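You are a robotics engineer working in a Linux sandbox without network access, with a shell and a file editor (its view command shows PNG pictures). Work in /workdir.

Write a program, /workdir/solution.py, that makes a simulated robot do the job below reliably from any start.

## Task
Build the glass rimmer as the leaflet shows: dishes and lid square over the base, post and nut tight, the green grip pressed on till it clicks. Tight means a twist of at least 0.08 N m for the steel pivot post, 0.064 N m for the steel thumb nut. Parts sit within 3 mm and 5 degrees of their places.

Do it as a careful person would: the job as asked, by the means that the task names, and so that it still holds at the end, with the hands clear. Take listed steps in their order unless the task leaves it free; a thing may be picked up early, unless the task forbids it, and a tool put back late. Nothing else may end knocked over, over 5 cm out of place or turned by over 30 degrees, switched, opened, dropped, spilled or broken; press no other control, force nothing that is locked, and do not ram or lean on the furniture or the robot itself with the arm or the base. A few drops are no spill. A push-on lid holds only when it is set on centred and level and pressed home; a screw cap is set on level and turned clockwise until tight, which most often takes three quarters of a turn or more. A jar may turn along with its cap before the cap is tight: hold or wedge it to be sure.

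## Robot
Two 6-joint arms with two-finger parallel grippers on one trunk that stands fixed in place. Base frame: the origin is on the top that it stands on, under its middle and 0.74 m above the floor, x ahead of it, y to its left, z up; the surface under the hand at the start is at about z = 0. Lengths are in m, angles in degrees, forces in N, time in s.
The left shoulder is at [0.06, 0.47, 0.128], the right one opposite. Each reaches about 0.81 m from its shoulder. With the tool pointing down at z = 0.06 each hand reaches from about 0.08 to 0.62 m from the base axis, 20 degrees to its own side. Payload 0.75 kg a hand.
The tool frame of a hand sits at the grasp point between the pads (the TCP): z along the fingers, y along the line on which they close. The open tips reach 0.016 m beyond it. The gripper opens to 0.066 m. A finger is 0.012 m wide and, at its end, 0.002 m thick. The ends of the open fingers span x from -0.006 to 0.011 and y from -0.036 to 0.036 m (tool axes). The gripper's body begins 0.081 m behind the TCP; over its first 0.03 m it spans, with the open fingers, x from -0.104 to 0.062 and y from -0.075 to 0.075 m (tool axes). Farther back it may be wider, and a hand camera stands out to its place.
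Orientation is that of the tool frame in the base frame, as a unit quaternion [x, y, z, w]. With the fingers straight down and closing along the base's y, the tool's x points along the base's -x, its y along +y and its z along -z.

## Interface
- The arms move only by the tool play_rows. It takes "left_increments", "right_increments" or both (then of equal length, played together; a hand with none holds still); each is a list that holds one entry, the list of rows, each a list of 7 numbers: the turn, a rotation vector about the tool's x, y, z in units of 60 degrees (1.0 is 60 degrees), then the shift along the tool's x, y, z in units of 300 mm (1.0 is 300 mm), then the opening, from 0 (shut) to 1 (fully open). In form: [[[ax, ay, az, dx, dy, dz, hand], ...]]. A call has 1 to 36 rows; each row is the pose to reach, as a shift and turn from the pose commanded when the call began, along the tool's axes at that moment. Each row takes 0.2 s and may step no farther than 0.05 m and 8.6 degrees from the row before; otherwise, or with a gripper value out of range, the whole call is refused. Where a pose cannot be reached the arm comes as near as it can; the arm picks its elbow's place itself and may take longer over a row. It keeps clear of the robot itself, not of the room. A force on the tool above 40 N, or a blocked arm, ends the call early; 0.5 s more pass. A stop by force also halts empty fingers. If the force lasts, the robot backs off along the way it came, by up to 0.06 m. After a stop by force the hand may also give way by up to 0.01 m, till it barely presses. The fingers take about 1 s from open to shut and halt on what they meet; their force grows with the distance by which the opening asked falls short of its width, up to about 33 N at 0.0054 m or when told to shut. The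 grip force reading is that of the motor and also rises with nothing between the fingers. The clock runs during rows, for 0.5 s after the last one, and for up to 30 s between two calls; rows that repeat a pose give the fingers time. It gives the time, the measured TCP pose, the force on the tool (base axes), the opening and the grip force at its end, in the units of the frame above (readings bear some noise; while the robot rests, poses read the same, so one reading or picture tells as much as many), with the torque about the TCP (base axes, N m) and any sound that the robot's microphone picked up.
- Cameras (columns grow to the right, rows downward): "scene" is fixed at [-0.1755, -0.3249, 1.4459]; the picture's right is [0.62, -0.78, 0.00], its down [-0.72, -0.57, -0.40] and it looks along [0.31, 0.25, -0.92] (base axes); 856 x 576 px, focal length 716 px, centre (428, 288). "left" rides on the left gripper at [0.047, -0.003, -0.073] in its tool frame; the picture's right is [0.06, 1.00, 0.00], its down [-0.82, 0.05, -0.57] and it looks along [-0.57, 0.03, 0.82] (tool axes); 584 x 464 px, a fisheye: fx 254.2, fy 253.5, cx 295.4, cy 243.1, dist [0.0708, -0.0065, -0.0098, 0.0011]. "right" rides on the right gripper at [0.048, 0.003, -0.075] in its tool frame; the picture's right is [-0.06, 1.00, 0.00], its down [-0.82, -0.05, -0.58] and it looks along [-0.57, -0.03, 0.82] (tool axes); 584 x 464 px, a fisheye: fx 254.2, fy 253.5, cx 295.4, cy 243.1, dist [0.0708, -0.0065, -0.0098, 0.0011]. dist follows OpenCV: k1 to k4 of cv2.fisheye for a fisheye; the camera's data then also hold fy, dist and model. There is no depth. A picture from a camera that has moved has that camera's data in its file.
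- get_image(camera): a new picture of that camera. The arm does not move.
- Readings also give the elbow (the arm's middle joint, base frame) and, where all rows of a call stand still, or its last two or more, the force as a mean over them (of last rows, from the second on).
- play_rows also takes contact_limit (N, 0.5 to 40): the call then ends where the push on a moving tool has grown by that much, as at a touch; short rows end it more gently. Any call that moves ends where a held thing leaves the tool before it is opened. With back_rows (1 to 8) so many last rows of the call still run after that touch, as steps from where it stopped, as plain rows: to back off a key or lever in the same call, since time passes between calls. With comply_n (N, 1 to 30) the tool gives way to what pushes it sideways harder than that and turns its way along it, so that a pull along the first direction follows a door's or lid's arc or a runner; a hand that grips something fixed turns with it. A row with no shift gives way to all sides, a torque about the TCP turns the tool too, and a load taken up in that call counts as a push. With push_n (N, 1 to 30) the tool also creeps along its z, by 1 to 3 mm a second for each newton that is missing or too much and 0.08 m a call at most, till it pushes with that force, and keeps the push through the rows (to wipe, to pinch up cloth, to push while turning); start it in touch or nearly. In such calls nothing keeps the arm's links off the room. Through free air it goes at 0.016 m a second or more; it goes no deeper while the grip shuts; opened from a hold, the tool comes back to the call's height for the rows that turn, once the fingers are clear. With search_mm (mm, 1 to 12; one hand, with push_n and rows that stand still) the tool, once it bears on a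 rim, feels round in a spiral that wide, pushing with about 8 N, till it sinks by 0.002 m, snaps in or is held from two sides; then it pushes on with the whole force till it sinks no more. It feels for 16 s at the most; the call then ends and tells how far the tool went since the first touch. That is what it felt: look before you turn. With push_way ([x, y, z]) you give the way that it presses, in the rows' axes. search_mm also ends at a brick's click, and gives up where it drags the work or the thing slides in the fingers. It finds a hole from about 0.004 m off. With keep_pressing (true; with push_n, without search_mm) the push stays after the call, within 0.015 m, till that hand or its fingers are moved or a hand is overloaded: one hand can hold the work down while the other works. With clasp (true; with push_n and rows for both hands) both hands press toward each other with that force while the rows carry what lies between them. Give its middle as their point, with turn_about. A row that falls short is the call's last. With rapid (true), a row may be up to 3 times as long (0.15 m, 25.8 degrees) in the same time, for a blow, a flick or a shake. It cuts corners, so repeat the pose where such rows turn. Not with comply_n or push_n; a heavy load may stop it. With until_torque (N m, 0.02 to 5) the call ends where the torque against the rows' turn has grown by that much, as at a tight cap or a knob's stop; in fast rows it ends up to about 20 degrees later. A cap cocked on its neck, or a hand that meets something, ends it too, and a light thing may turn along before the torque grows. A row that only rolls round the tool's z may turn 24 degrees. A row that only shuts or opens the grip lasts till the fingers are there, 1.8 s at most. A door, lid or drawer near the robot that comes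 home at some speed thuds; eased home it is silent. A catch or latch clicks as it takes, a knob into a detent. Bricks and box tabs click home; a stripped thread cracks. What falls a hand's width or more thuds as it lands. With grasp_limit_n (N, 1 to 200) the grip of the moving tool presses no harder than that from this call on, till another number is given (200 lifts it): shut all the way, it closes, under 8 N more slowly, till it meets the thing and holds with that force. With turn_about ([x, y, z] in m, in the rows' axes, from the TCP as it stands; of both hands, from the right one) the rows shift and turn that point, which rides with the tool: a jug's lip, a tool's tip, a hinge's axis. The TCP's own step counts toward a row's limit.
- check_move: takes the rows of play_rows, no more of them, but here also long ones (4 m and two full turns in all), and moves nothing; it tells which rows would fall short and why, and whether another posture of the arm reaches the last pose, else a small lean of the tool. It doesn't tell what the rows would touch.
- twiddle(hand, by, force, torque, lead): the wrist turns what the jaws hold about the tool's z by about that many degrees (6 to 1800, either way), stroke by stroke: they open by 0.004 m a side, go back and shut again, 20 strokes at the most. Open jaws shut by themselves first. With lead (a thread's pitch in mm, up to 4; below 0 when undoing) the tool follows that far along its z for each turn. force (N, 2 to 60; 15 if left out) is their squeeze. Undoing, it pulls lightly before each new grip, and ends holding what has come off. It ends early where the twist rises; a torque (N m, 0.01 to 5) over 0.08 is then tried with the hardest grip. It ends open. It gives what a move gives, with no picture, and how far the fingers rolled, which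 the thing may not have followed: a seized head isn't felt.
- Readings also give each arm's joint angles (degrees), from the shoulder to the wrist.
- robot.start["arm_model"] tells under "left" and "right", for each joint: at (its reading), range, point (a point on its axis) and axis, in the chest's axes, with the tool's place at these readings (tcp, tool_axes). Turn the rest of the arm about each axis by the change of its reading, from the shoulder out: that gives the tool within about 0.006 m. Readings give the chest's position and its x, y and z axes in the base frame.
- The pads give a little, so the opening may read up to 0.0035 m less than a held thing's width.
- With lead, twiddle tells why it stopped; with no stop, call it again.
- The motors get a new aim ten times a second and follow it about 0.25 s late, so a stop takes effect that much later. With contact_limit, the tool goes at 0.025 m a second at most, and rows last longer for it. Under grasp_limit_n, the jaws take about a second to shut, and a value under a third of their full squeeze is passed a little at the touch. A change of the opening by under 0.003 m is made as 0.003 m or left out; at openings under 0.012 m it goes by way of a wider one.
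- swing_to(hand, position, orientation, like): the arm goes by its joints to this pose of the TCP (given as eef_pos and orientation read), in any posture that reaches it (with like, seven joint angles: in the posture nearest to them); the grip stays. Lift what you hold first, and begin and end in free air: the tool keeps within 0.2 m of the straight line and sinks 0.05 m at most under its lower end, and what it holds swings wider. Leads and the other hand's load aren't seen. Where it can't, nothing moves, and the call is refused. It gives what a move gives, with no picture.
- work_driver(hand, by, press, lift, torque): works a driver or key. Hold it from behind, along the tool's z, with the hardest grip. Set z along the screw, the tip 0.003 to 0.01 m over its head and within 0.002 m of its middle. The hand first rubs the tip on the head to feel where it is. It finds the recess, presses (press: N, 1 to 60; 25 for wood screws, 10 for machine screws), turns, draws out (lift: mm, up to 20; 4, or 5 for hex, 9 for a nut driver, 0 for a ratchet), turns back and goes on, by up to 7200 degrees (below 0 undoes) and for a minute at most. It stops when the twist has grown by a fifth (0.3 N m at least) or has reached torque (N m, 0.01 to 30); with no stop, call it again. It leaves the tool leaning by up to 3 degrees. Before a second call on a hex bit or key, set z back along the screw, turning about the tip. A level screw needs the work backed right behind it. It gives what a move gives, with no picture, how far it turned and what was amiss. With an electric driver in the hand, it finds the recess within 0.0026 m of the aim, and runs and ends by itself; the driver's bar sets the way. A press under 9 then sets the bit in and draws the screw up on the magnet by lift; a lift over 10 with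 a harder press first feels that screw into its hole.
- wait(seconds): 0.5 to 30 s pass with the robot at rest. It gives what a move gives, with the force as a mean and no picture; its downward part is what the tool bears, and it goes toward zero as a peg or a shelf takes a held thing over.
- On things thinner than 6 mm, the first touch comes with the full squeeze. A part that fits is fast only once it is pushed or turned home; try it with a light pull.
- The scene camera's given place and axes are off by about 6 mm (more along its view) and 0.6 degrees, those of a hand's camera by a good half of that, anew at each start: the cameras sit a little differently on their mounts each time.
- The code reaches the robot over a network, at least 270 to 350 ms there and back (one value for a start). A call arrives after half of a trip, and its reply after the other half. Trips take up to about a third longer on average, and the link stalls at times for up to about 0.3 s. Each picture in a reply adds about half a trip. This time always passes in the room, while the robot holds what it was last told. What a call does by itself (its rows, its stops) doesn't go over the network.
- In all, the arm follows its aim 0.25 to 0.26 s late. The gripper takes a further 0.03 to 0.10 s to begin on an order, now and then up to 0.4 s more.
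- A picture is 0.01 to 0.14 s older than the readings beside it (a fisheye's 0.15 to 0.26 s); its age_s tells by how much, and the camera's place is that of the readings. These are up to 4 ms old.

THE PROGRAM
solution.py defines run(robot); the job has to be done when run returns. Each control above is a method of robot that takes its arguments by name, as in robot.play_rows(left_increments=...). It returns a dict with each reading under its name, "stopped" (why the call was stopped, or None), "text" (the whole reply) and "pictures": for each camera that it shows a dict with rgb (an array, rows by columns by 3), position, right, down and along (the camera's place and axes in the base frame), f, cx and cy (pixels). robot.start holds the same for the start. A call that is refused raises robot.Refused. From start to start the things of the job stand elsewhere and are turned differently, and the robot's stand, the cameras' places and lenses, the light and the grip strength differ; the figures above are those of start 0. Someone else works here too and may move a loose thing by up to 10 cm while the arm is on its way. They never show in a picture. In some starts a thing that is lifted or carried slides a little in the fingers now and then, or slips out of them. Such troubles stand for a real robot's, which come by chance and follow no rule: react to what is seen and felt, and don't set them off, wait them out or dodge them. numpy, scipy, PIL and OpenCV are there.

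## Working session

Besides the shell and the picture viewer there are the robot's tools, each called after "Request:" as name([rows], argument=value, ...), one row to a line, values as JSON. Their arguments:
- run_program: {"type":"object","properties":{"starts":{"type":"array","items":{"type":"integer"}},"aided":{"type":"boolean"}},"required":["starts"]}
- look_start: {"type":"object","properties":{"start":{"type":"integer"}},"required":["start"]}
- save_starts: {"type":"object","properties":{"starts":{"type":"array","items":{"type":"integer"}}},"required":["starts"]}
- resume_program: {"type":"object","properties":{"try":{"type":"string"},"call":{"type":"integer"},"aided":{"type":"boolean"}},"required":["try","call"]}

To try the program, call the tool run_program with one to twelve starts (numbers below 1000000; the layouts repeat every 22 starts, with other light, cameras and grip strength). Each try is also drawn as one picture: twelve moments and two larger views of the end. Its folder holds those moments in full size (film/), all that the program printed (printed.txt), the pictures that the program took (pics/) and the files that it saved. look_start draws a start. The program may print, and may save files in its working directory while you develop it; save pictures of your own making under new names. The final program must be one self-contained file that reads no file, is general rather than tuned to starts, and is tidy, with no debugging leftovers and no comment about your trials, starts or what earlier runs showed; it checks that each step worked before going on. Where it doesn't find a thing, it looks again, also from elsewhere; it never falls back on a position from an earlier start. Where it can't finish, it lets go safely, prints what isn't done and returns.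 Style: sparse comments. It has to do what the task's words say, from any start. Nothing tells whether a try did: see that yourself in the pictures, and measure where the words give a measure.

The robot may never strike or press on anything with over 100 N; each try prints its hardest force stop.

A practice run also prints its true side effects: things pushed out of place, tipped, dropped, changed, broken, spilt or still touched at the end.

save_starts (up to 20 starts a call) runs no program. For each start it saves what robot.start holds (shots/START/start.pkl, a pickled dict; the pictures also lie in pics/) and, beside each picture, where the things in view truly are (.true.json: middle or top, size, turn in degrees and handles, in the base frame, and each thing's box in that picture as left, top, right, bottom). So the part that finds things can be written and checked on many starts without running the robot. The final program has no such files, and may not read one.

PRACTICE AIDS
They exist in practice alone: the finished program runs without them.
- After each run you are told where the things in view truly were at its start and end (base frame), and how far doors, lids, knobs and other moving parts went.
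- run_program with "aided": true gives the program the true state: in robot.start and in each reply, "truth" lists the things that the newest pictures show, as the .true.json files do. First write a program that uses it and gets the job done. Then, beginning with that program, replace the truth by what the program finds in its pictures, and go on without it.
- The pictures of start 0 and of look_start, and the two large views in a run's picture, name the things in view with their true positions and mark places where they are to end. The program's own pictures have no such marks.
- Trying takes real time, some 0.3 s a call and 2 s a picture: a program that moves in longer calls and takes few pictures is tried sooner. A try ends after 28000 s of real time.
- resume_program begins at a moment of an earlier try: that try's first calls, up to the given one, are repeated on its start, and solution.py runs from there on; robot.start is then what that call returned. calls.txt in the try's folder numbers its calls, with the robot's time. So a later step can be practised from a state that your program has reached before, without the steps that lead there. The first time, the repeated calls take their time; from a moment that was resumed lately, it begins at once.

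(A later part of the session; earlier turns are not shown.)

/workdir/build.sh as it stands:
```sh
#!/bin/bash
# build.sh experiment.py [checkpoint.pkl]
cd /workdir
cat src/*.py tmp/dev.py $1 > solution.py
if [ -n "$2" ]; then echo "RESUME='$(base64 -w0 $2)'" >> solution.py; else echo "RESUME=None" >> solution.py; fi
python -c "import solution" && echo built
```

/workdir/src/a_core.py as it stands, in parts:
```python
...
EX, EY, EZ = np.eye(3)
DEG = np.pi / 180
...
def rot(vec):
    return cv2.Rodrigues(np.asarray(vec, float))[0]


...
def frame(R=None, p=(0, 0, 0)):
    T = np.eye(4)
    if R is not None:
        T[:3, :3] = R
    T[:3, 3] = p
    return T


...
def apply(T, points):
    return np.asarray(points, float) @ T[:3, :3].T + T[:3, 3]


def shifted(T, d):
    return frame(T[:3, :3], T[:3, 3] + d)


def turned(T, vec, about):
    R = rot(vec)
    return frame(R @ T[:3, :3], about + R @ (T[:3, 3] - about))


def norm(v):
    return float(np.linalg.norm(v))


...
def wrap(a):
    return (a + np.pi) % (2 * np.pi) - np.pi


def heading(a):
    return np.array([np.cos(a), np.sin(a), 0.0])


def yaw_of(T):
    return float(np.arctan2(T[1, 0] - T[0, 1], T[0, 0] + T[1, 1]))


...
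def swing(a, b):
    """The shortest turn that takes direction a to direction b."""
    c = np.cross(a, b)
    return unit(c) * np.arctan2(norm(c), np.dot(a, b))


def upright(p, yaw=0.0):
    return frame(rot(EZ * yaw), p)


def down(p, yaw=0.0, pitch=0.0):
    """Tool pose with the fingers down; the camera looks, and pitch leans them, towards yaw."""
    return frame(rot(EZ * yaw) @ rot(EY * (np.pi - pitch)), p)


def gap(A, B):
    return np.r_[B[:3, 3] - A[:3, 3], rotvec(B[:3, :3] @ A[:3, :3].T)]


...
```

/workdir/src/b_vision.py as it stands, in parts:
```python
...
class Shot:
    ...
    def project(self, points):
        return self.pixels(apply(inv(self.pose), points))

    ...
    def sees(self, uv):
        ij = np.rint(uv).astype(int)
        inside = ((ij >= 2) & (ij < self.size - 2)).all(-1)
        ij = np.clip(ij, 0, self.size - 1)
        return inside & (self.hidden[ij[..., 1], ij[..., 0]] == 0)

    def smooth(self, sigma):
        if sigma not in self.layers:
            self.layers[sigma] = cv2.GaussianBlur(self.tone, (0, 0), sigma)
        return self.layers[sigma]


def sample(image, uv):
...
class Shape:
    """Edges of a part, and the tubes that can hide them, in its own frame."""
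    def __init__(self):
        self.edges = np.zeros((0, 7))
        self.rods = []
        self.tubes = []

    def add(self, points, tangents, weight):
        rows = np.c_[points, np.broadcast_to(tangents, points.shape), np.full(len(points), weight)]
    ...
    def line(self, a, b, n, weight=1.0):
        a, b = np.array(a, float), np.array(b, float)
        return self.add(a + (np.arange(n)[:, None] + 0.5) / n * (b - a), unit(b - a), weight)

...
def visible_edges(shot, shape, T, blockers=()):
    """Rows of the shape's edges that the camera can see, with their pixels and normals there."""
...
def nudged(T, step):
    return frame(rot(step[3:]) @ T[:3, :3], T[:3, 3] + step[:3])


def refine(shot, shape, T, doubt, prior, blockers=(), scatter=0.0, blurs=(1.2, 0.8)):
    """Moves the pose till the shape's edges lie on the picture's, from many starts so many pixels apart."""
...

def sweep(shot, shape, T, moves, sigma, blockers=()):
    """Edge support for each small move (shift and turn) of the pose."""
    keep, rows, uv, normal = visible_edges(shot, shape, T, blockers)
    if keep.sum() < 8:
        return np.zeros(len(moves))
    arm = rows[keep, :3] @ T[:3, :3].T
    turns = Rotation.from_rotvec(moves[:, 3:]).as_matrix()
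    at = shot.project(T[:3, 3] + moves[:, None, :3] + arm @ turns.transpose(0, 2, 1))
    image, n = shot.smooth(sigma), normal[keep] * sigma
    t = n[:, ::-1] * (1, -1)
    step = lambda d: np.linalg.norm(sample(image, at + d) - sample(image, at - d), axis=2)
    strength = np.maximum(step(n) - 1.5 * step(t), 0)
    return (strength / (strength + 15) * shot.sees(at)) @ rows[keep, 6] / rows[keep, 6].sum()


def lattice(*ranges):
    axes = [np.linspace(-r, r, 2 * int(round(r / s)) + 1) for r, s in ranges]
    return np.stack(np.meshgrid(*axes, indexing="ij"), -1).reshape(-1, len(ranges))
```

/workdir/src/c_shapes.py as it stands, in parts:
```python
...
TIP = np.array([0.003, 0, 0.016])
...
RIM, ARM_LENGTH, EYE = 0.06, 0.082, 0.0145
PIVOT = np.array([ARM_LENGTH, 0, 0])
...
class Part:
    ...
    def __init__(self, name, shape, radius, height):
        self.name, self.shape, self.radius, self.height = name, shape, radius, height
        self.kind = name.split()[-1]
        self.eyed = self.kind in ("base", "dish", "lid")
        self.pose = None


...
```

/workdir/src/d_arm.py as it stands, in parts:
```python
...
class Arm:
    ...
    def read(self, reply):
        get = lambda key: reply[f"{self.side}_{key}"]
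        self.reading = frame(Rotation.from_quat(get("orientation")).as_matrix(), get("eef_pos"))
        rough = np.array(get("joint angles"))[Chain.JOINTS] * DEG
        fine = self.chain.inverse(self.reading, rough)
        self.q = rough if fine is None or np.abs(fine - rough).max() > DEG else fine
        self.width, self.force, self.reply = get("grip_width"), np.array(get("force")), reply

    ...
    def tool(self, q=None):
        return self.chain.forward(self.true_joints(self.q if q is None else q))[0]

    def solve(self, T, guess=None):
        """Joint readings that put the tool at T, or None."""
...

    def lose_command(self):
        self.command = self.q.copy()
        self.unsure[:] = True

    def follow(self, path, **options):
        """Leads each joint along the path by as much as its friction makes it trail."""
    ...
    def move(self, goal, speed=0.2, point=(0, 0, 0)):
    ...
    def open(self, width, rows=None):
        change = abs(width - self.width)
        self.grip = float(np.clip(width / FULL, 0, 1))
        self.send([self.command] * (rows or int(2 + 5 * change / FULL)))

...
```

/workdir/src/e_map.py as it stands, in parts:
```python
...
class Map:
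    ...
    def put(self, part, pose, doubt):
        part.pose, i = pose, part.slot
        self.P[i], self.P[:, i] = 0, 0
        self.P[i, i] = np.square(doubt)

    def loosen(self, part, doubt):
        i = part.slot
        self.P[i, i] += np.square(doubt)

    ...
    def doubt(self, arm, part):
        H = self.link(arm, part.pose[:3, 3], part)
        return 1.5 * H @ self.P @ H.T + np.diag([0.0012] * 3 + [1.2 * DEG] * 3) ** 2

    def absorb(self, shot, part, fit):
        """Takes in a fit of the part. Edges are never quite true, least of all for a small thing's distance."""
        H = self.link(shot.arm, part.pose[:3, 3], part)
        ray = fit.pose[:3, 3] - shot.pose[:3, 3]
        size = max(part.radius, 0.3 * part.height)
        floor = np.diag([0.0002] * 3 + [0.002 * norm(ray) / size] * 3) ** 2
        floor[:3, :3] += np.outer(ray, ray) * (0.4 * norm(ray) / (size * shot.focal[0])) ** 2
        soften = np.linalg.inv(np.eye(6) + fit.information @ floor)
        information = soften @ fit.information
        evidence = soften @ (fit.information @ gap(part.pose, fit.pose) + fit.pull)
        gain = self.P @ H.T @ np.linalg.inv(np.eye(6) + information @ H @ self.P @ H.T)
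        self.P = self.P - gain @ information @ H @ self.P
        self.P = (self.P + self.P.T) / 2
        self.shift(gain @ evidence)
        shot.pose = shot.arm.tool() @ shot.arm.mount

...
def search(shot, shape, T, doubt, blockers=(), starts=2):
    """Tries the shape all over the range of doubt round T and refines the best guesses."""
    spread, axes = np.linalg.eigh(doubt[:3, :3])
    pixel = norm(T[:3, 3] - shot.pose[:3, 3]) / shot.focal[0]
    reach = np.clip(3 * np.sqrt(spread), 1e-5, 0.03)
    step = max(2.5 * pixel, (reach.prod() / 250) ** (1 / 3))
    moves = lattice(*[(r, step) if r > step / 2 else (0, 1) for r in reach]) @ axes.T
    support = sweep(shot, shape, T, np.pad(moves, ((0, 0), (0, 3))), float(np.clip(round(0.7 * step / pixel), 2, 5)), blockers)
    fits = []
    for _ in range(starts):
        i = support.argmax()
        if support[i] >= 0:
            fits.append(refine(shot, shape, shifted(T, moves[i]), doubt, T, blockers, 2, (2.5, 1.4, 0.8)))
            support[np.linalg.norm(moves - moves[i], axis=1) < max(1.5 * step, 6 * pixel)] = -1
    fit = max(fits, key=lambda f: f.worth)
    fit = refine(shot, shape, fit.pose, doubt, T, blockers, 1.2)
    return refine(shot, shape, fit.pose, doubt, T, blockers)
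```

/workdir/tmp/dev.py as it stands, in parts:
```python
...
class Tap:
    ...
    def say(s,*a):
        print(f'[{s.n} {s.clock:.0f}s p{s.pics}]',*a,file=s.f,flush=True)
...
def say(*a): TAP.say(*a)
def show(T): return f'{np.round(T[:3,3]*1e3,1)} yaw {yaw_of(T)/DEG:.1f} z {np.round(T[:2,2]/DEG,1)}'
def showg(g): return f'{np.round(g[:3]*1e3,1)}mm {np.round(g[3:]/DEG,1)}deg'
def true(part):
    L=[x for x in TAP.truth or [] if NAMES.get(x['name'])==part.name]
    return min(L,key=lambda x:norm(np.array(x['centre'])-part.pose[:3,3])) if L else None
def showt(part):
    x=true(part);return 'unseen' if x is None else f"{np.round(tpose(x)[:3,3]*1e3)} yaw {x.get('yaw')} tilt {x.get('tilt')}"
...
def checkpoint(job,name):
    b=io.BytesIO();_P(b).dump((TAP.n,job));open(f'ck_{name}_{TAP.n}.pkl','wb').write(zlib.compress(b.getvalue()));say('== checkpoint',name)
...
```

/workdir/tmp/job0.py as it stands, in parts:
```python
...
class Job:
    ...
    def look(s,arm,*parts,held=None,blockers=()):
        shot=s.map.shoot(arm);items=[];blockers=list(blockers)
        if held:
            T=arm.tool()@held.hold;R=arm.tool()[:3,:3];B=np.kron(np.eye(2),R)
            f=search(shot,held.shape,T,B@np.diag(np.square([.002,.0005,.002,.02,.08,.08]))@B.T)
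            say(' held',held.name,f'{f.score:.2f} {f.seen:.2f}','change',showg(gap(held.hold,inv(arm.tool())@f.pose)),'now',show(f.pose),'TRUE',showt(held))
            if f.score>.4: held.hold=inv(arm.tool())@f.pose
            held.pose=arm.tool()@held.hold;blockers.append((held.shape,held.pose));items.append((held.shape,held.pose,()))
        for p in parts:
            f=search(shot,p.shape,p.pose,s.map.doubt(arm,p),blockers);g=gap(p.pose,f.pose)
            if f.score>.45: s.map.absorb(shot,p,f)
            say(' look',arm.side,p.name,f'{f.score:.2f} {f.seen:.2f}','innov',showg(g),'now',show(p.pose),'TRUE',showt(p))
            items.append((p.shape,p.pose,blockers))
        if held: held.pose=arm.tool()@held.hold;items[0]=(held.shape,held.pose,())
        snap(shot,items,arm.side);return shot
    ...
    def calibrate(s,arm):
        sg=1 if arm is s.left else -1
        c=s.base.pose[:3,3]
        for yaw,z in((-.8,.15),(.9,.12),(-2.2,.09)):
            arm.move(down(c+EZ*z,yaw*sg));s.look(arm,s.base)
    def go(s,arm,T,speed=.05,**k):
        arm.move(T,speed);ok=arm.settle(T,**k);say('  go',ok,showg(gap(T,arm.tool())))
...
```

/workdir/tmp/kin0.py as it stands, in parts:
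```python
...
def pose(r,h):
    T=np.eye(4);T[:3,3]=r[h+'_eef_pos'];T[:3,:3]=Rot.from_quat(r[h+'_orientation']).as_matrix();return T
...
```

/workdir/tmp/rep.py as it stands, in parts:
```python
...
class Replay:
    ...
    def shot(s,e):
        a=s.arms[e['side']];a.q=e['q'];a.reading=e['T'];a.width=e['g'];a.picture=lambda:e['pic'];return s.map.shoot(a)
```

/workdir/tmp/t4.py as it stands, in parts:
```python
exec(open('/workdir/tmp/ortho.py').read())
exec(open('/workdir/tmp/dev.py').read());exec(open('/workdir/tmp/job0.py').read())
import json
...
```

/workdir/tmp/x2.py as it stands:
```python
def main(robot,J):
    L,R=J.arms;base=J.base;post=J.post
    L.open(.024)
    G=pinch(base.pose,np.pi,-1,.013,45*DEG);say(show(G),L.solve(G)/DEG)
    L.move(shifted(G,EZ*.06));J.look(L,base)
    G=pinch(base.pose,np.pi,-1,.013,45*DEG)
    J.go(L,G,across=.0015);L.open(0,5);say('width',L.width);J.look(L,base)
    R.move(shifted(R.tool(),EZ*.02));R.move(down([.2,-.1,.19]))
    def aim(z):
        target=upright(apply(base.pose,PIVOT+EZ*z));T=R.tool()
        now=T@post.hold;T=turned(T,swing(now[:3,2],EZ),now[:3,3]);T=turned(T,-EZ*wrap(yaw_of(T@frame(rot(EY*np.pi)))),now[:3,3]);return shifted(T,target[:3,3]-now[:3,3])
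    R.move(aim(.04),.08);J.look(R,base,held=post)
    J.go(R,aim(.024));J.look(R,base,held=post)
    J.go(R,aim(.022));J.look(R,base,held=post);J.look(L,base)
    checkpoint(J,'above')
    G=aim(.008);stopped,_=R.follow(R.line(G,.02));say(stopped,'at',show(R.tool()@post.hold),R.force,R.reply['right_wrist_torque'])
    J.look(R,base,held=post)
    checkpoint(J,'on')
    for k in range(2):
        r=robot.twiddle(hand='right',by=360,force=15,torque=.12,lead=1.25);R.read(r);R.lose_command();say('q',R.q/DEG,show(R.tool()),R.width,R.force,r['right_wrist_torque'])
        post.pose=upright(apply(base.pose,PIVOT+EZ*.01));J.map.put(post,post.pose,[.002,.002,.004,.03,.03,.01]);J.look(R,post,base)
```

View /workdir/tmp/a.png

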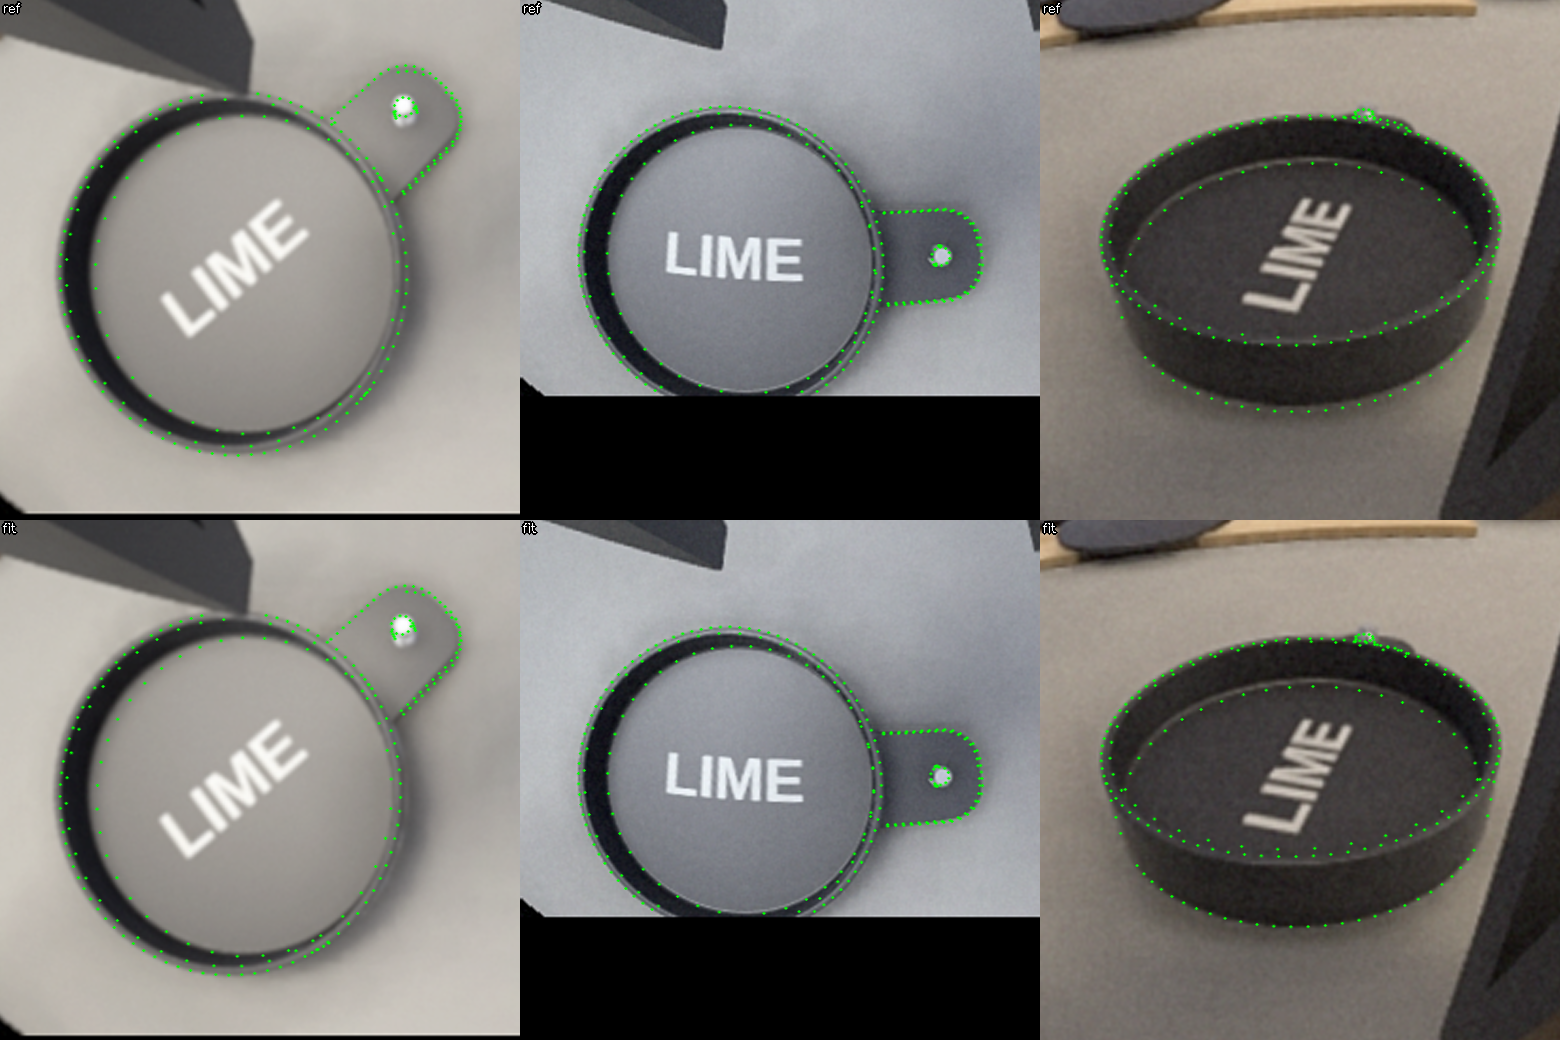

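```bash
cd /workdir && python - <<'E'
s=open('src/e_map.py').read()
s=s.replace("[0.002 * norm(ray) / size] * 3","[0.0035 * norm(ray) / size] * 3")
s=s.replace('''    fit = refine(shot, shape, fit.pose, doubt, T, blockers, 1.2)
''','''    if shape.lug and doubt[5, 5] > (2 * DEG) ** 2:
        spins = lattice((min(np.pi, 3 * doubt[5, 5] ** 0.5), 2 * DEG)) * fit.pose[:3, 2]
        best = spins[sweep(shot, shape.lug, fit.pose, np.c_[0 * spins, spins], 2, blockers).argmax()]
        fits = fit, refine(shot, shape, nudged(fit.pose, np.r_[0, 0, 0, best]), doubt, T, blockers, 2, (2.5, 1.4, 0.8))
        fit = max(fits, key=lambda f: f.worth)
    fit = refine(shot, shape, fit.pose, doubt, T, blockers, 1.2)
''')
open('src/e_map.py','w').write(s)
s=open('src/b_vision.py').read()
s=s.replace("        self.tubes = []\n","        self.tubes = []\n        self.lug = None\n")
a=s.index('def sweep');b=s.index('def lattice')
s=s[:a]+'''def sweep(shot, shape, T, moves, sigma, blockers=()):
    """Edge support for each move (shift and turn) of the pose."""
    keep, rows, uv, normal = visible_edges(shot, shape, T, blockers)
    turning = moves[:, 3:].any()
    rows = rows if turning else rows[keep]
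    if len(rows) < 8:
        return np.zeros(len(moves))
    turns = (Rotation.from_rotvec(moves[:, 3:]).as_matrix() @ T[:3, :3]).transpose(0, 2, 1)
    world = T[:3, 3] + moves[:, None, :3] + rows[:, :3] @ turns
    at, n = shot.project(world), normal[keep]
    if turning:
        n = (shot.project(world + rows[:, 3:6] @ turns * 1e-4) - at)[..., ::-1] * (1, -1)
        n /= np.maximum(np.linalg.norm(n, axis=2, keepdims=True), 1e-12)
    image = shot.smooth(sigma)
    step = lambda d: np.linalg.norm(sample(image, at + d * sigma) - sample(image, at - d * sigma), axis=2)
    strength = np.maximum(step(n) - 1.5 * step(n[..., ::-1] * (1, -1)), 0)
    return (strength / (strength + 15) * shot.sees(at)) @ rows[:, 6] / rows[:, 6].sum()


'''+s[b:]
open('src/b_vision.py','w').write(s)
s=open('src/c_shapes.py').read()
s=s.replace('''        self.pose = None
''','''        self.pose = self.hold = None
        if self.eyed:
            shape.lug = Shape()
            shape.lug.edges = shape.edges[(shape.edges[:, 0] > RIM + 0.002) & (shape.edges[:, 2] > 0)]
''')
open('src/c_shapes.py','w').write(s)
s=open('tmp/job0.py').read()
s=s.replace("""            if f.score>.45: s.map.absorb(shot,p,f)
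""","""            if f.score<.47 or f.worth<f.score-.03:
                f2=search(shot,p.shape,p.pose,s.map.doubt(arm,p)+np.diag([.008,.008,0,0,0,.15])**2,blockers)
                if f2.score>max(.47,f.score+.04): say('  moved',f'{f.score:.2f}');f=f2;g=gap(p.pose,f.pose);s.map.loosen(p,[.008,.008,0,0,0,.15])
            if f.score>.42: s.map.absorb(shot,p,f)
""")
s=s.replace("""((-.8,.15),(.9,.12),(-2.2,.09)):
            arm.move(down(c+EZ*z,yaw*sg));""","""((-.8,.15),(.9,.08),(-2.2,.07)):
            arm.move(down(c+EZ*z-heading(yaw*sg)*.04,yaw*sg));""")
open('tmp/job0.py','w').write(s)
x=open('tmp/x1.py').read();x=x[x.index('def main'):]
x2='''
    tip=apply(base.pose,[-.005,-.005,.007]);G=down(tip,-135*DEG+np.pi/2*0,35*DEG)@frame(None,-TIP)
    G=turned(G,G[:3,2]*np.pi,tip)
    L.open(0);say(L.solve(G)/DEG)
    L.move(shifted(G,EZ*.08));L.move(shifted(G,EZ*.012),.06);say(L.force)
    L.follow(L.line(shifted(G,-EZ*.008),.02));say('press',showg(gap(G,L.tool())),L.force)
    J.map.loosen(base,[.002,.002,0,0,0,.02])
    R.move(shifted(R.tool(),EZ*.02));R.move(down([.2,-.1,.19]))
    checkpoint(J,'pressed')
    def aim(z):
        target=upright(apply(base.pose,PIVOT+EZ*z));T=R.tool()
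        now=T@post.hold;T=turned(T,swing(now[:3,2],EZ),now[:3,3]);T=turned(T,-EZ*wrap(yaw_of(T@frame(rot(EY*np.pi)))),now[:3,3]);return shifted(T,target[:3,3]-now[:3,3])
    R.move(aim(.05),.08);J.look(R,base,held=post)
    J.go(R,aim(.024));J.look(R,base,held=post)
    J.go(R,aim(.022));J.look(R,base,held=post)
    checkpoint(J,'above')
    G=aim(.008);stopped,_=R.follow(R.line(G,.02));say(stopped,'at',show(R.tool()@post.hold),R.force,R.reply['right_wrist_torque'])
    J.look(R,base,held=post)
    checkpoint(J,'on')
'''
open('tmp/x2.py','w').write(x+x2)
E
cat tmp/job0.py tmp/x2.py > tmp/x.py; ./build.sh tmp/x.py
```

```text
built
```

Request:
run_program(starts=[12], aided=true)

```text
start 12: the program ran to its end; ended at 175 s after 88 calls; force stops 0; side effects: rim base is still touched; rim post is still touched; picture: runs/015_start12/film.png
truly, at the start (base frame, m): black rimmer base middle [0.247, 0.029, 0.013], turned 126.0 degrees; yellow sponge ring middle [0.448, -0.456, 0.018], turned 44.0 degrees; white salt dish middle [0.202, -0.287, 0.021], turned -45.0 degrees; brass spacer middle [0.395, 0.262, 0.015], turned -159.0 degrees; pink sugar dish middle [0.426, 0.385, 0.02], turned -90.0 degrees; brass spacer middle [0.485, 0.243, 0.015], turned 159.0 degrees; red spice dish middle [0.275, 0.357, 0.02], turned 101.0 degrees; brass spacer middle [0.33, 0.188, 0.015], turned 11.0 degrees; black rimmer lid middle [0.435, -0.225, 0.022], turned 165.0 degrees; steel pivot post middle [0.315, -0.447, 0.062], turned -179.0 degrees; steel thumb nut middle [0.397, 0.212, 0.018], turned 0.0 degrees; green lid grip middle [0.203, -0.444, 0.019], turned 152.0 degrees; left rimmer board middle [0.348, 0.328, 0.005], turned -90.0 degrees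; right rimmer board middle [0.353, -0.351, 0.011], turned -89.0 degrees; rimmer leaflet middle [0.616, 0.383, 0.133], turned -90.0 degrees
truly, at the end (base frame, m): black rimmer base middle [0.258, 0.001, 0.013], turned 175.0 degrees; yellow sponge ring middle [0.447, -0.457, 0.018], turned 44.0 degrees; white salt dish middle [0.202, -0.287, 0.021], turned -45.0 degrees; brass spacer middle [0.395, 0.262, 0.015], turned -159.0 degrees; pink sugar dish middle [0.426, 0.385, 0.02], turned -90.0 degrees; brass spacer middle [0.485, 0.243, 0.015], turned 159.0 degrees; red spice dish middle [0.275, 0.357, 0.02], turned 101.0 degrees; brass spacer middle [0.33, 0.188, 0.015], turned 11.0 degrees; black rimmer lid middle [0.435, -0.226, 0.022], turned 164.0 degrees; steel pivot post middle [0.196, 0.007, 0.066], turned 166.0 degrees; steel thumb nut middle [0.397, 0.212, 0.018], turned 0.0 degrees; green lid grip middle [0.202, -0.443, 0.019], turned 152.0 degrees; left rimmer board middle [0.348, 0.328, 0.005], turned -90.0 degrees; right rimmer board middle [0.352, -0.351, 0.011], turned -89.0 degrees
```

```bash
cd /workdir && cut -c1-230 runs/015_start12/log.txt
```

```text
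[0 0s p0] mount True
[0 0s p0] mount True
[5 7s p2]  look right black base 0.63 1.00 innov [14.4  2.3 -2.2]mm [ 1.6 -3.7 -3.7]deg now [257.5  12.   -0. ] yaw 124.0 z [-0. -0.] TRUE [258.  13.   0.] yaw 126.0 tilt 0
[8 14s p4]  look right black base 0.65 0.92 innov [-7.8  4.2  4.4]mm [-0.9 -1.1 -0.8]deg now [258.2  15.   -0. ] yaw 125.8 z [-0. -0.] TRUE [258.  13.   0.] yaw 126.0 tilt 0
[12 25s p6]  look right black base 0.65 0.81 innov [-1.1 -0.2 -0.1]mm [ 0.6  0.5 -0.2]deg now [258.1  14.8  -0. ] yaw 125.5 z [ 0. -0.] TRUE [258.  13.   0.] yaw 126.0 tilt 0
[17 39s p8]  look left black base 0.64 1.00 innov [12.3 -6.3 -2.7]mm [ 0.9 -3.7 -1.1]deg now [258.2  14.1  -0. ] yaw 125.5 z [-0. -0.] TRUE [258.  13.   0.] yaw 126.0 tilt 0
[20 46s p10]  look left black base 0.68 0.61 innov [-0.9 -1.7  1.3]mm [ 0.9 -0.9 -0.8]deg now [258.7  13.1  -0. ] yaw 125.5 z [-0. -0.] TRUE [258.  13.   0.] yaw 126.0 tilt 0
[24 56s p12]  look left black base 0.62 0.71 innov [ 0.9 -0.1  0.8]mm [-0.2 -0.1  2.5]deg now [258.3  13.2  -0. ] yaw 125.9 z [-0. -0.] TRUE [258.  13.   0.] yaw 126.0 tilt 0
[24 56s p12] [-1.4 -0.7  0.6  3.5  1.  -0.9 -0.4  0.5  0.   0. ]
[24 56s p12] [-1.6 -0.4 -0.2  3.4  1.6 -5.8  0.7 -0.1 -0.1  0. ]
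[24 56s p12] == checkpoint cal
[28 64s p14]  look left black base 0.59 0.81 innov [-0.5  0.3 -0.5]mm [-0.2  0.4  0.6]deg now [258.2  13.3  -0. ] yaw 126.1 z [-0. -0.] TRUE [258.  13.   0.] yaw 126.0 tilt 0
[30 70s p14]   go True [ 0.  -0.4  0.5]mm [-0.1 -0.3  0.2]deg
[31 72s p14] width 0.003 27.4
[32 76s p14] [-3.1 -0.2 -0.9]mm [ 0.3  0.1 -0.6]deg [ 2.2 -5.  -3.9]
[35 80s p15]  look left black base 0.63 0.82 innov [-2.9 -0.3 -0.1]mm [-0.1 -0.2 -4.6]deg now [277.   -0.2  -0. ] yaw 175.3 z [-0.  0.] TRUE [277.  -1.   0.] yaw 175.0 tilt 0
[38 83s p17]  look left black base 0.59 0.88 innov [0.6 0.5 0.9]mm [-0.1  0.3 -0.4]deg now [277.1  -0.    0. ] yaw 175.4 z [0. 0.] TRUE [277.  -1.   0.] yaw 175.0 tilt 0
[38 83s p17] == checkpoint home
[42 94s p18]  look right black base 0.69 0.99 innov [-0.2  1.1  1.4]mm [-0.6 -0.5 -0.9]deg now [276.8   0.4   0. ] yaw 175.0 z [-0.  0.] TRUE [277.  -1.   0.] yaw 175.0 tilt 0
[46 104s p19]  look right steel post 0.65 1.00 innov [-5.  -3.6  1.7]mm [-1.   0.3  0.1]deg now [ 312.3 -449.1    9.6] yaw -179.0 z [-0.  0.] TRUE [ 315. -447.    9.] yaw -179.0 tilt 0
[48 107s p20]  look right steel post 0.63 1.00 innov [0.1 0.7 1.2]mm [-0.7 -0.   0.1]deg now [ 312.2 -448.3    9.8] yaw -179.0 z [-0.  0.] TRUE [ 315. -447.    9.] yaw -179.0 tilt 0
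[51 113s p20]   go True [-0.5 -0.   0.6]mm [ 0.3 -0.2 -0.1]deg
[52 113s p21]  look right steel post 0.62 1.00 innov [0.6 0.4 0.5]mm [-0.6 -0.   0.1]deg now [ 312.3 -447.8    9.9] yaw -179.0 z [-0.   0.1] TRUE [ 315. -447.    9.] yaw -179.0 tilt 0
[59 123s p21]   go True [-0.1  0.4 -0.5]mm [ 0.2 -0.2  0.4]deg
[60 126s p21] width 0.013 28.0
[61 126s p22]  held steel post 0.59 1.00 change [-0.6  1.2 -0.7]mm [-0.8  0.   0.1]deg now [ 312.1 -447.4   10.5] yaw -178.9 z [ 0.2 -0.6] TRUE [ 316. -447.   10.] yaw -179.0 tilt 1
[62 130s p22] [-1.   0.8 -6.5]
[63 130s p23]  held steel post 0.66 1.00 change [-2.2 -0.4  0.2]mm [ 0.4 -1.6  0.2]deg now [ 309.  -448.6   56.1] yaw -179.1 z [-0.5 -0.6] TRUE [ 312. -449.   54.] yaw -178.0 tilt 1
[64 132s p23] == checkpoint postheld
[65 134s p23] [51.7 37.8 82.4 36.4 61.8 76.2]
[67 141s p23] [-1.8  4.5  1.5]
[68 144s p23] press [ 2.  -1.6  6.6]mm [-1.2 -0.1 -0.1]deg [ 2.2  4.3 17.8]
[70 150s p23] == checkpoint pressed
[72 154s p24]  held steel post 0.63 1.00 change [ 0.2 -0.1 -0.8]mm [ 0.1 -0.2  0. ]deg now [199.2   8.1  50.7] yaw 163.0 z [-1.5  0.4] TRUE [199.   6.  48.] yaw 165.0 tilt 1
[72 154s p24]  look right black base 0.56 0.43 innov [0.5 2.  1. ]mm [0.5 0.2 0.1]deg now [277.1   1.9   0. ] yaw 175.0 z [0. 0.] TRUE [277.  -1.   0.] yaw 175.0 tilt 0
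[81 166s p24]   go False [-0.3 -1.3 -1.7]mm [-0.9  0.2 -0.2]deg
[82 166s p25]  held steel post 0.64 1.00 change [-0.   0.3  0.2]mm [-0.2  0.  -0.1]deg now [195.2   6.9  22.1] yaw 163.1 z [0.2 0.6] TRUE [197.   5.  20.] yaw 165.0 tilt 1
[82 166s p25]  look right black base 0.55 0.38 innov [0.1 0.5 0.1]mm [0.3 0.1 0.1]deg now [277.1   1.9   0. ] yaw 175.0 z [0. 0.] TRUE [277.  -1.   0.] yaw 175.0 tilt 0
[85 171s p25]   go True [ 0.3 -0.3 -0.7]mm [-0.1  0.1 -0. ]deg
[86 171s p26]  held steel post 0.62 1.00 change [ 0.   0.  -0.1]mm [-0. -0. -0.]deg now [195.8   8.7  21.2] yaw 163.2 z [0.  0.1] TRUE [197.   7.  20.] yaw 165.0 tilt 0
[86 171s p26]  look right black base 0.56 0.39 innov [ 0.1  0.7 -0. ]mm [ 0.4 -0.3  0.4]deg now [277.   2.   0.] yaw 175.1 z [-0. -0.] TRUE [277.  -1.   0.] yaw 175.0 tilt 0
[86 171s p26] == checkpoint above
[87 174s p26] None at [193.6  10.2  14.6] yaw 163.3 z [ 0.1 -0.3] [ 2.2  5.7 11.2] [-0.39, 0.23, -0.09]
[88 174s p27]  held steel post 0.65 1.00 change [-0.  -0.8  0. ]mm [0.6 0.1 0.3]deg now [193.9   9.3  14.4] yaw 163.0 z [0.1 0.2] TRUE [196.   7.  13.] yaw 166.0 tilt 0
[88 174s p27]  look right black base 0.55 0.37 innov [-0.   0.1 -0.1]mm [ 0.3 -0.2 -0.2]deg now [277.    1.9   0. ] yaw 175.1 z [-0. -0.] TRUE [277.  -1.   0.] yaw 175.0 tilt 0
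[88 174s p27] == checkpoint on
```

```bash
cd /workdir && cat > tmp/x3.py <<'E'
def main(robot,J):
    L,R=J.arms;base=J.base;post=J.post
    for k in range(3):
        r=robot.twiddle(hand='right',by=720,force=15,torque=.15,lead=1.25);R.read(r);R.lose_command();say('q',R.q/DEG,show(R.tool()),R.width,R.force,r['right_wrist_torque'],r['left_force'])
        post.pose=upright(apply(base.pose,PIVOT+EZ*.01));J.map.put(post,post.pose,[.002,.002,.004,.03,.03,.01]);J.look(R,post,base);say(true(post))
E
cat tmp/job0.py tmp/x3.py > tmp/x.py; ./build.sh tmp/x.py runs/015_start12/ck_on_88.pkl
```

```text
built
```

Request:
resume_program(try="015_start12", call=88, aided=true)

```text
start 12: the program ran to its end; ended at 398 s after 9 calls; force stops 0; side effects: rim base is still touched; picture: runs/016_start12/film.png
truly, at the start (base frame, m): black rimmer base middle [0.247, 0.029, 0.013], turned 126.0 degrees; yellow sponge ring middle [0.448, -0.456, 0.018], turned 44.0 degrees; white salt dish middle [0.202, -0.287, 0.021], turned -45.0 degrees; brass spacer middle [0.395, 0.262, 0.015], turned -159.0 degrees; pink sugar dish middle [0.426, 0.385, 0.02], turned -90.0 degrees; brass spacer middle [0.485, 0.243, 0.015], turned 159.0 degrees; red spice dish middle [0.275, 0.357, 0.02], turned 101.0 degrees; brass spacer middle [0.33, 0.188, 0.015], turned 11.0 degrees; black rimmer lid middle [0.435, -0.225, 0.022], turned 165.0 degrees; steel pivot post middle [0.315, -0.447, 0.062], turned -179.0 degrees; steel thumb nut middle [0.397, 0.212, 0.018], turned 0.0 degrees; green lid grip middle [0.203, -0.444, 0.019], turned 152.0 degrees; left rimmer board middle [0.348, 0.328, 0.005], turned -90.0 degrees; right rimmer board middle [0.353, -0.351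, 0.011], turned -89.0 degrees; rimmer leaflet middle [0.616, 0.383, 0.133], turned -90.0 degrees
truly, at the end (base frame, m): black rimmer base middle [0.258, 0.001, 0.013], turned 174.0 degrees; yellow sponge ring middle [0.447, -0.457, 0.018], turned 44.0 degrees; white salt dish middle [0.202, -0.287, 0.021], turned -45.0 degrees; brass spacer middle [0.395, 0.262, 0.015], turned -159.0 degrees; pink sugar dish middle [0.426, 0.385, 0.02], turned -90.0 degrees; brass spacer middle [0.485, 0.243, 0.015], turned 159.0 degrees; red spice dish middle [0.275, 0.357, 0.02], turned 101.0 degrees; brass spacer middle [0.33, 0.188, 0.015], turned 11.0 degrees; black rimmer lid middle [0.435, -0.226, 0.022], turned 164.0 degrees; steel pivot post middle [0.196, 0.007, 0.066], turned 98.0 degrees; steel thumb nut middle [0.397, 0.212, 0.018], turned 0.0 degrees; green lid grip middle [0.202, -0.443, 0.019], turned 152.0 degrees; left rimmer board middle [0.348, 0.328, 0.005], turned -90.0 degrees; right rimmer board middle [0.352, -0.351, 0.011], turned -89.0 degrees
```

```bash
cd /workdir && cut -c1-330 runs/016_start12/log.txt
```

```text
[89 248s p0]   > twiddle {'hand': 'right', 'by': 720, 'force': 15, 'torque': 0.15, 'lead': 1.25} fingers rolled: 10.0 | strokes: 3
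[89 248s p0] q [ 74.5  33.4  68.8  -0.7  78.5 175.3] [199.2  10.6  83.3] yaw 136.3 z [-3.5 -1.3] 0.066 [0.3 0.3 1.8] [-0.1, 0.09, -0.03] [-2.9, 8.2, 16.2]
[91 248s p2]  look right steel post 0.59 1.00 innov [0.8 0.9 3.9]mm [ 0.1  0.1 -0. ]deg now [195.6   9.3  13.3] yaw 0.0 z [0.1 0. ] TRUE [196.   7.  13.] yaw 158.0 tilt 0
[91 248s p2]  look right black base 0.50 0.89 innov [ 0.6 -0.7  0.3]mm [-0.8  0.   0.1]deg now [277.2   1.6   0. ] yaw 175.1 z [-0.  0.] TRUE [277.  -1.   0.] yaw 175.0 tilt 0
[91 248s p2] {'name': 'steel pivot post', 'centre': [0.196, 0.007, 0.066], 'size': [0.024, 0.024, 0.107], 'yaw': 158.0, 'tilt': 0, 'foot_top_z': [0.013, 0.12]}
[92 312s p2]   > twiddle {'hand': 'right', 'by': 720, 'force': 15, 'torque': 0.15, 'lead': 1.25} fingers rolled: 3.0 | strokes: 3
[92 312s p2] q [ 74.2  34.9  68.9   0.2  78.  175.1] [197.7  11.2  69.3] yaw 140.1 z [-4.8 -1.9] 0.066 [-1.5 -4.2  1.6] [0.06, -0.07, 0.12] [-1.5, 7.8, 16.1]
[94 312s p4]  look right steel post 0.61 1.00 innov [0.1 1.4 3.5]mm [ 0.1  0.3 -0. ]deg now [195.5   9.5  13.1] yaw 0.0 z [ 0.2 -0. ] TRUE [196.   7.  13.] yaw 157.0 tilt 0
[94 312s p4]  look right black base 0.45 0.88 innov [ 0.2 -0.1 -0.2]mm [-0.6 -0.  -0.1]deg now [277.2   1.4   0. ] yaw 175.1 z [-0.  0.] TRUE [277.  -1.   0.] yaw 174.0 tilt 0
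[94 312s p4] {'name': 'steel pivot post', 'centre': [0.196, 0.007, 0.066], 'size': [0.024, 0.024, 0.107], 'yaw': 157.0, 'tilt': 0, 'foot_top_z': [0.013, 0.12]}
[95 397s p4]   > twiddle {'hand': 'right', 'by': 720, 'force': 15, 'torque': 0.15, 'lead': 1.25} fingers rolled: 15.0 | strokes: 3
[95 397s p4] q [ 73.9  36.9  69.8   0.6  76.3 175.1] [199.    9.8  47.4] yaw 152.0 z [-5.5 -2.8] 0.0658 [-1.3 -4.6  1.8] [0.11, -0.07, 0.08] [-1.6, 6.6, 15.5]
[97 397s p6]  look right steel post 0.66 1.00 innov [0.3 1.4 3.2]mm [ 0.   0.4 -0. ]deg now [195.8   9.5  13. ] yaw 0.0 z [0.3 0. ] TRUE [196.   7.  13.] yaw 98.0 tilt 0
[97 397s p6]  look right black base 0.45 0.75 innov [-0.3 -0.1 -0.9]mm [-0.2  1.3  0.2]deg now [277.2   1.    0. ] yaw 175.1 z [0. 0.] TRUE [277.  -1.   0.] yaw 174.0 tilt 0
[97 397s p6] {'name': 'steel pivot post', 'centre': [0.196, 0.007, 0.066], 'size': [0.024, 0.024, 0.107], 'yaw': 98.0, 'tilt': 0, 'foot_top_z': [0.013, 0.119]}
```

```bash
cd /workdir
python - <<'E'
s=open('/workdir/src/d_arm.py').read()
s=s.replace('''    def lose_command(self):''','''    def roll(self, angle, step=23 * DEG, **options):
        """Turns the last joint alone to that reading."""
        n = int(abs(angle - self.command[5]) / step) + 1
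        turns = np.linspace(0, angle - self.command[5], n + 1)[1:] / DEG / 60
        self.read(self.robot.play_rows(**{f"{self.side}_increments": [[[0, 0, float(a), 0, 0, 0, self.grip] for a in turns]]}, **options))
        self.command = np.r_[self.command[:5], angle]
        if self.reply["stopped"]:
            self.lose_command()
        return self.reply["stopped"]

    def lose_command(self):''')
open('/workdir/src/d_arm.py','w').write(s)
E
cat > tmp/x3.py <<'E'
def main(robot,J):
    L,R=J.arms;base=J.base;post=J.post
    def st(t): say(t,'q',R.q/DEG,'lag',(R.command-R.q)/DEG,show(R.tool()),R.width,R.force,R.reply['right_wrist_torque'],R.reply['left_force'])
    def tr():
        J.robot.get_image(camera='right');x=true(post);say('     TRUE',x['centre'],x['yaw'],x['tilt'],x['foot_top_z'],showt(base))
    st('start');tr()
    for k in range(8):
        stop=R.roll(160*DEG,until_torque=.12);st('turned');tr()
        if stop: checkpoint(J,'tight');break
        R.open(.024,3);R.roll(-160*DEG);st('back');R.open(0,3);st('shut');tr()
E
cat tmp/job0.py tmp/x3.py > tmp/x.py; ./build.sh tmp/x.py runs/015_start12/ck_on_88.pkl
```

```text
built
```

Request:
resume_program(try="015_start12", call=88, aided=true)

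```text
start 12: the program ran to its end; ended at 258 s after 39 calls; force stops 0; side effects: rim base is still touched; picture: runs/017_start12/film.png
truly, at the start (base frame, m): black rimmer base middle [0.247, 0.029, 0.013], turned 126.0 degrees; yellow sponge ring middle [0.448, -0.456, 0.018], turned 44.0 degrees; white salt dish middle [0.202, -0.287, 0.021], turned -45.0 degrees; brass spacer middle [0.395, 0.262, 0.015], turned -159.0 degrees; pink sugar dish middle [0.426, 0.385, 0.02], turned -90.0 degrees; brass spacer middle [0.485, 0.243, 0.015], turned 159.0 degrees; red spice dish middle [0.275, 0.357, 0.02], turned 101.0 degrees; brass spacer middle [0.33, 0.188, 0.015], turned 11.0 degrees; black rimmer lid middle [0.435, -0.225, 0.022], turned 165.0 degrees; steel pivot post middle [0.315, -0.447, 0.062], turned -179.0 degrees; steel thumb nut middle [0.397, 0.212, 0.018], turned 0.0 degrees; green lid grip middle [0.203, -0.444, 0.019], turned 152.0 degrees; left rimmer board middle [0.348, 0.328, 0.005], turned -90.0 degrees; right rimmer board middle [0.353, -0.351, 0.011], turned -89.0 degrees; rimmer leaflet middle [0.616, 0.383, 0.133], turned -90.0 degrees
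truly, at the end (base frame, m): black rimmer base middle [0.253, 0.005, 0.013], turned 163.0 degrees; yellow sponge ring middle [0.447, -0.457, 0.018], turned 44.0 degrees; white salt dish middle [0.202, -0.287, 0.021], turned -45.0 degrees; brass spacer middle [0.395, 0.262, 0.015], turned -159.0 degrees; pink sugar dish middle [0.426, 0.385, 0.02], turned -90.0 degrees; red spice dish middle [0.275, 0.357, 0.02], turned 101.0 degrees; black rimmer lid middle [0.435, -0.226, 0.022], turned 164.0 degrees; steel pivot post middle [0.193, 0.024, 0.061], turned 153.0 degrees; steel thumb nut middle [0.397, 0.212, 0.018], turned 0.0 degrees; green lid grip middle [0.202, -0.443, 0.019], turned 152.0 degrees; left rimmer board middle [0.348, 0.328, 0.005], turned -90.0 degrees; right rimmer board middle [0.352, -0.351, 0.011], turned -89.0 degrees
```

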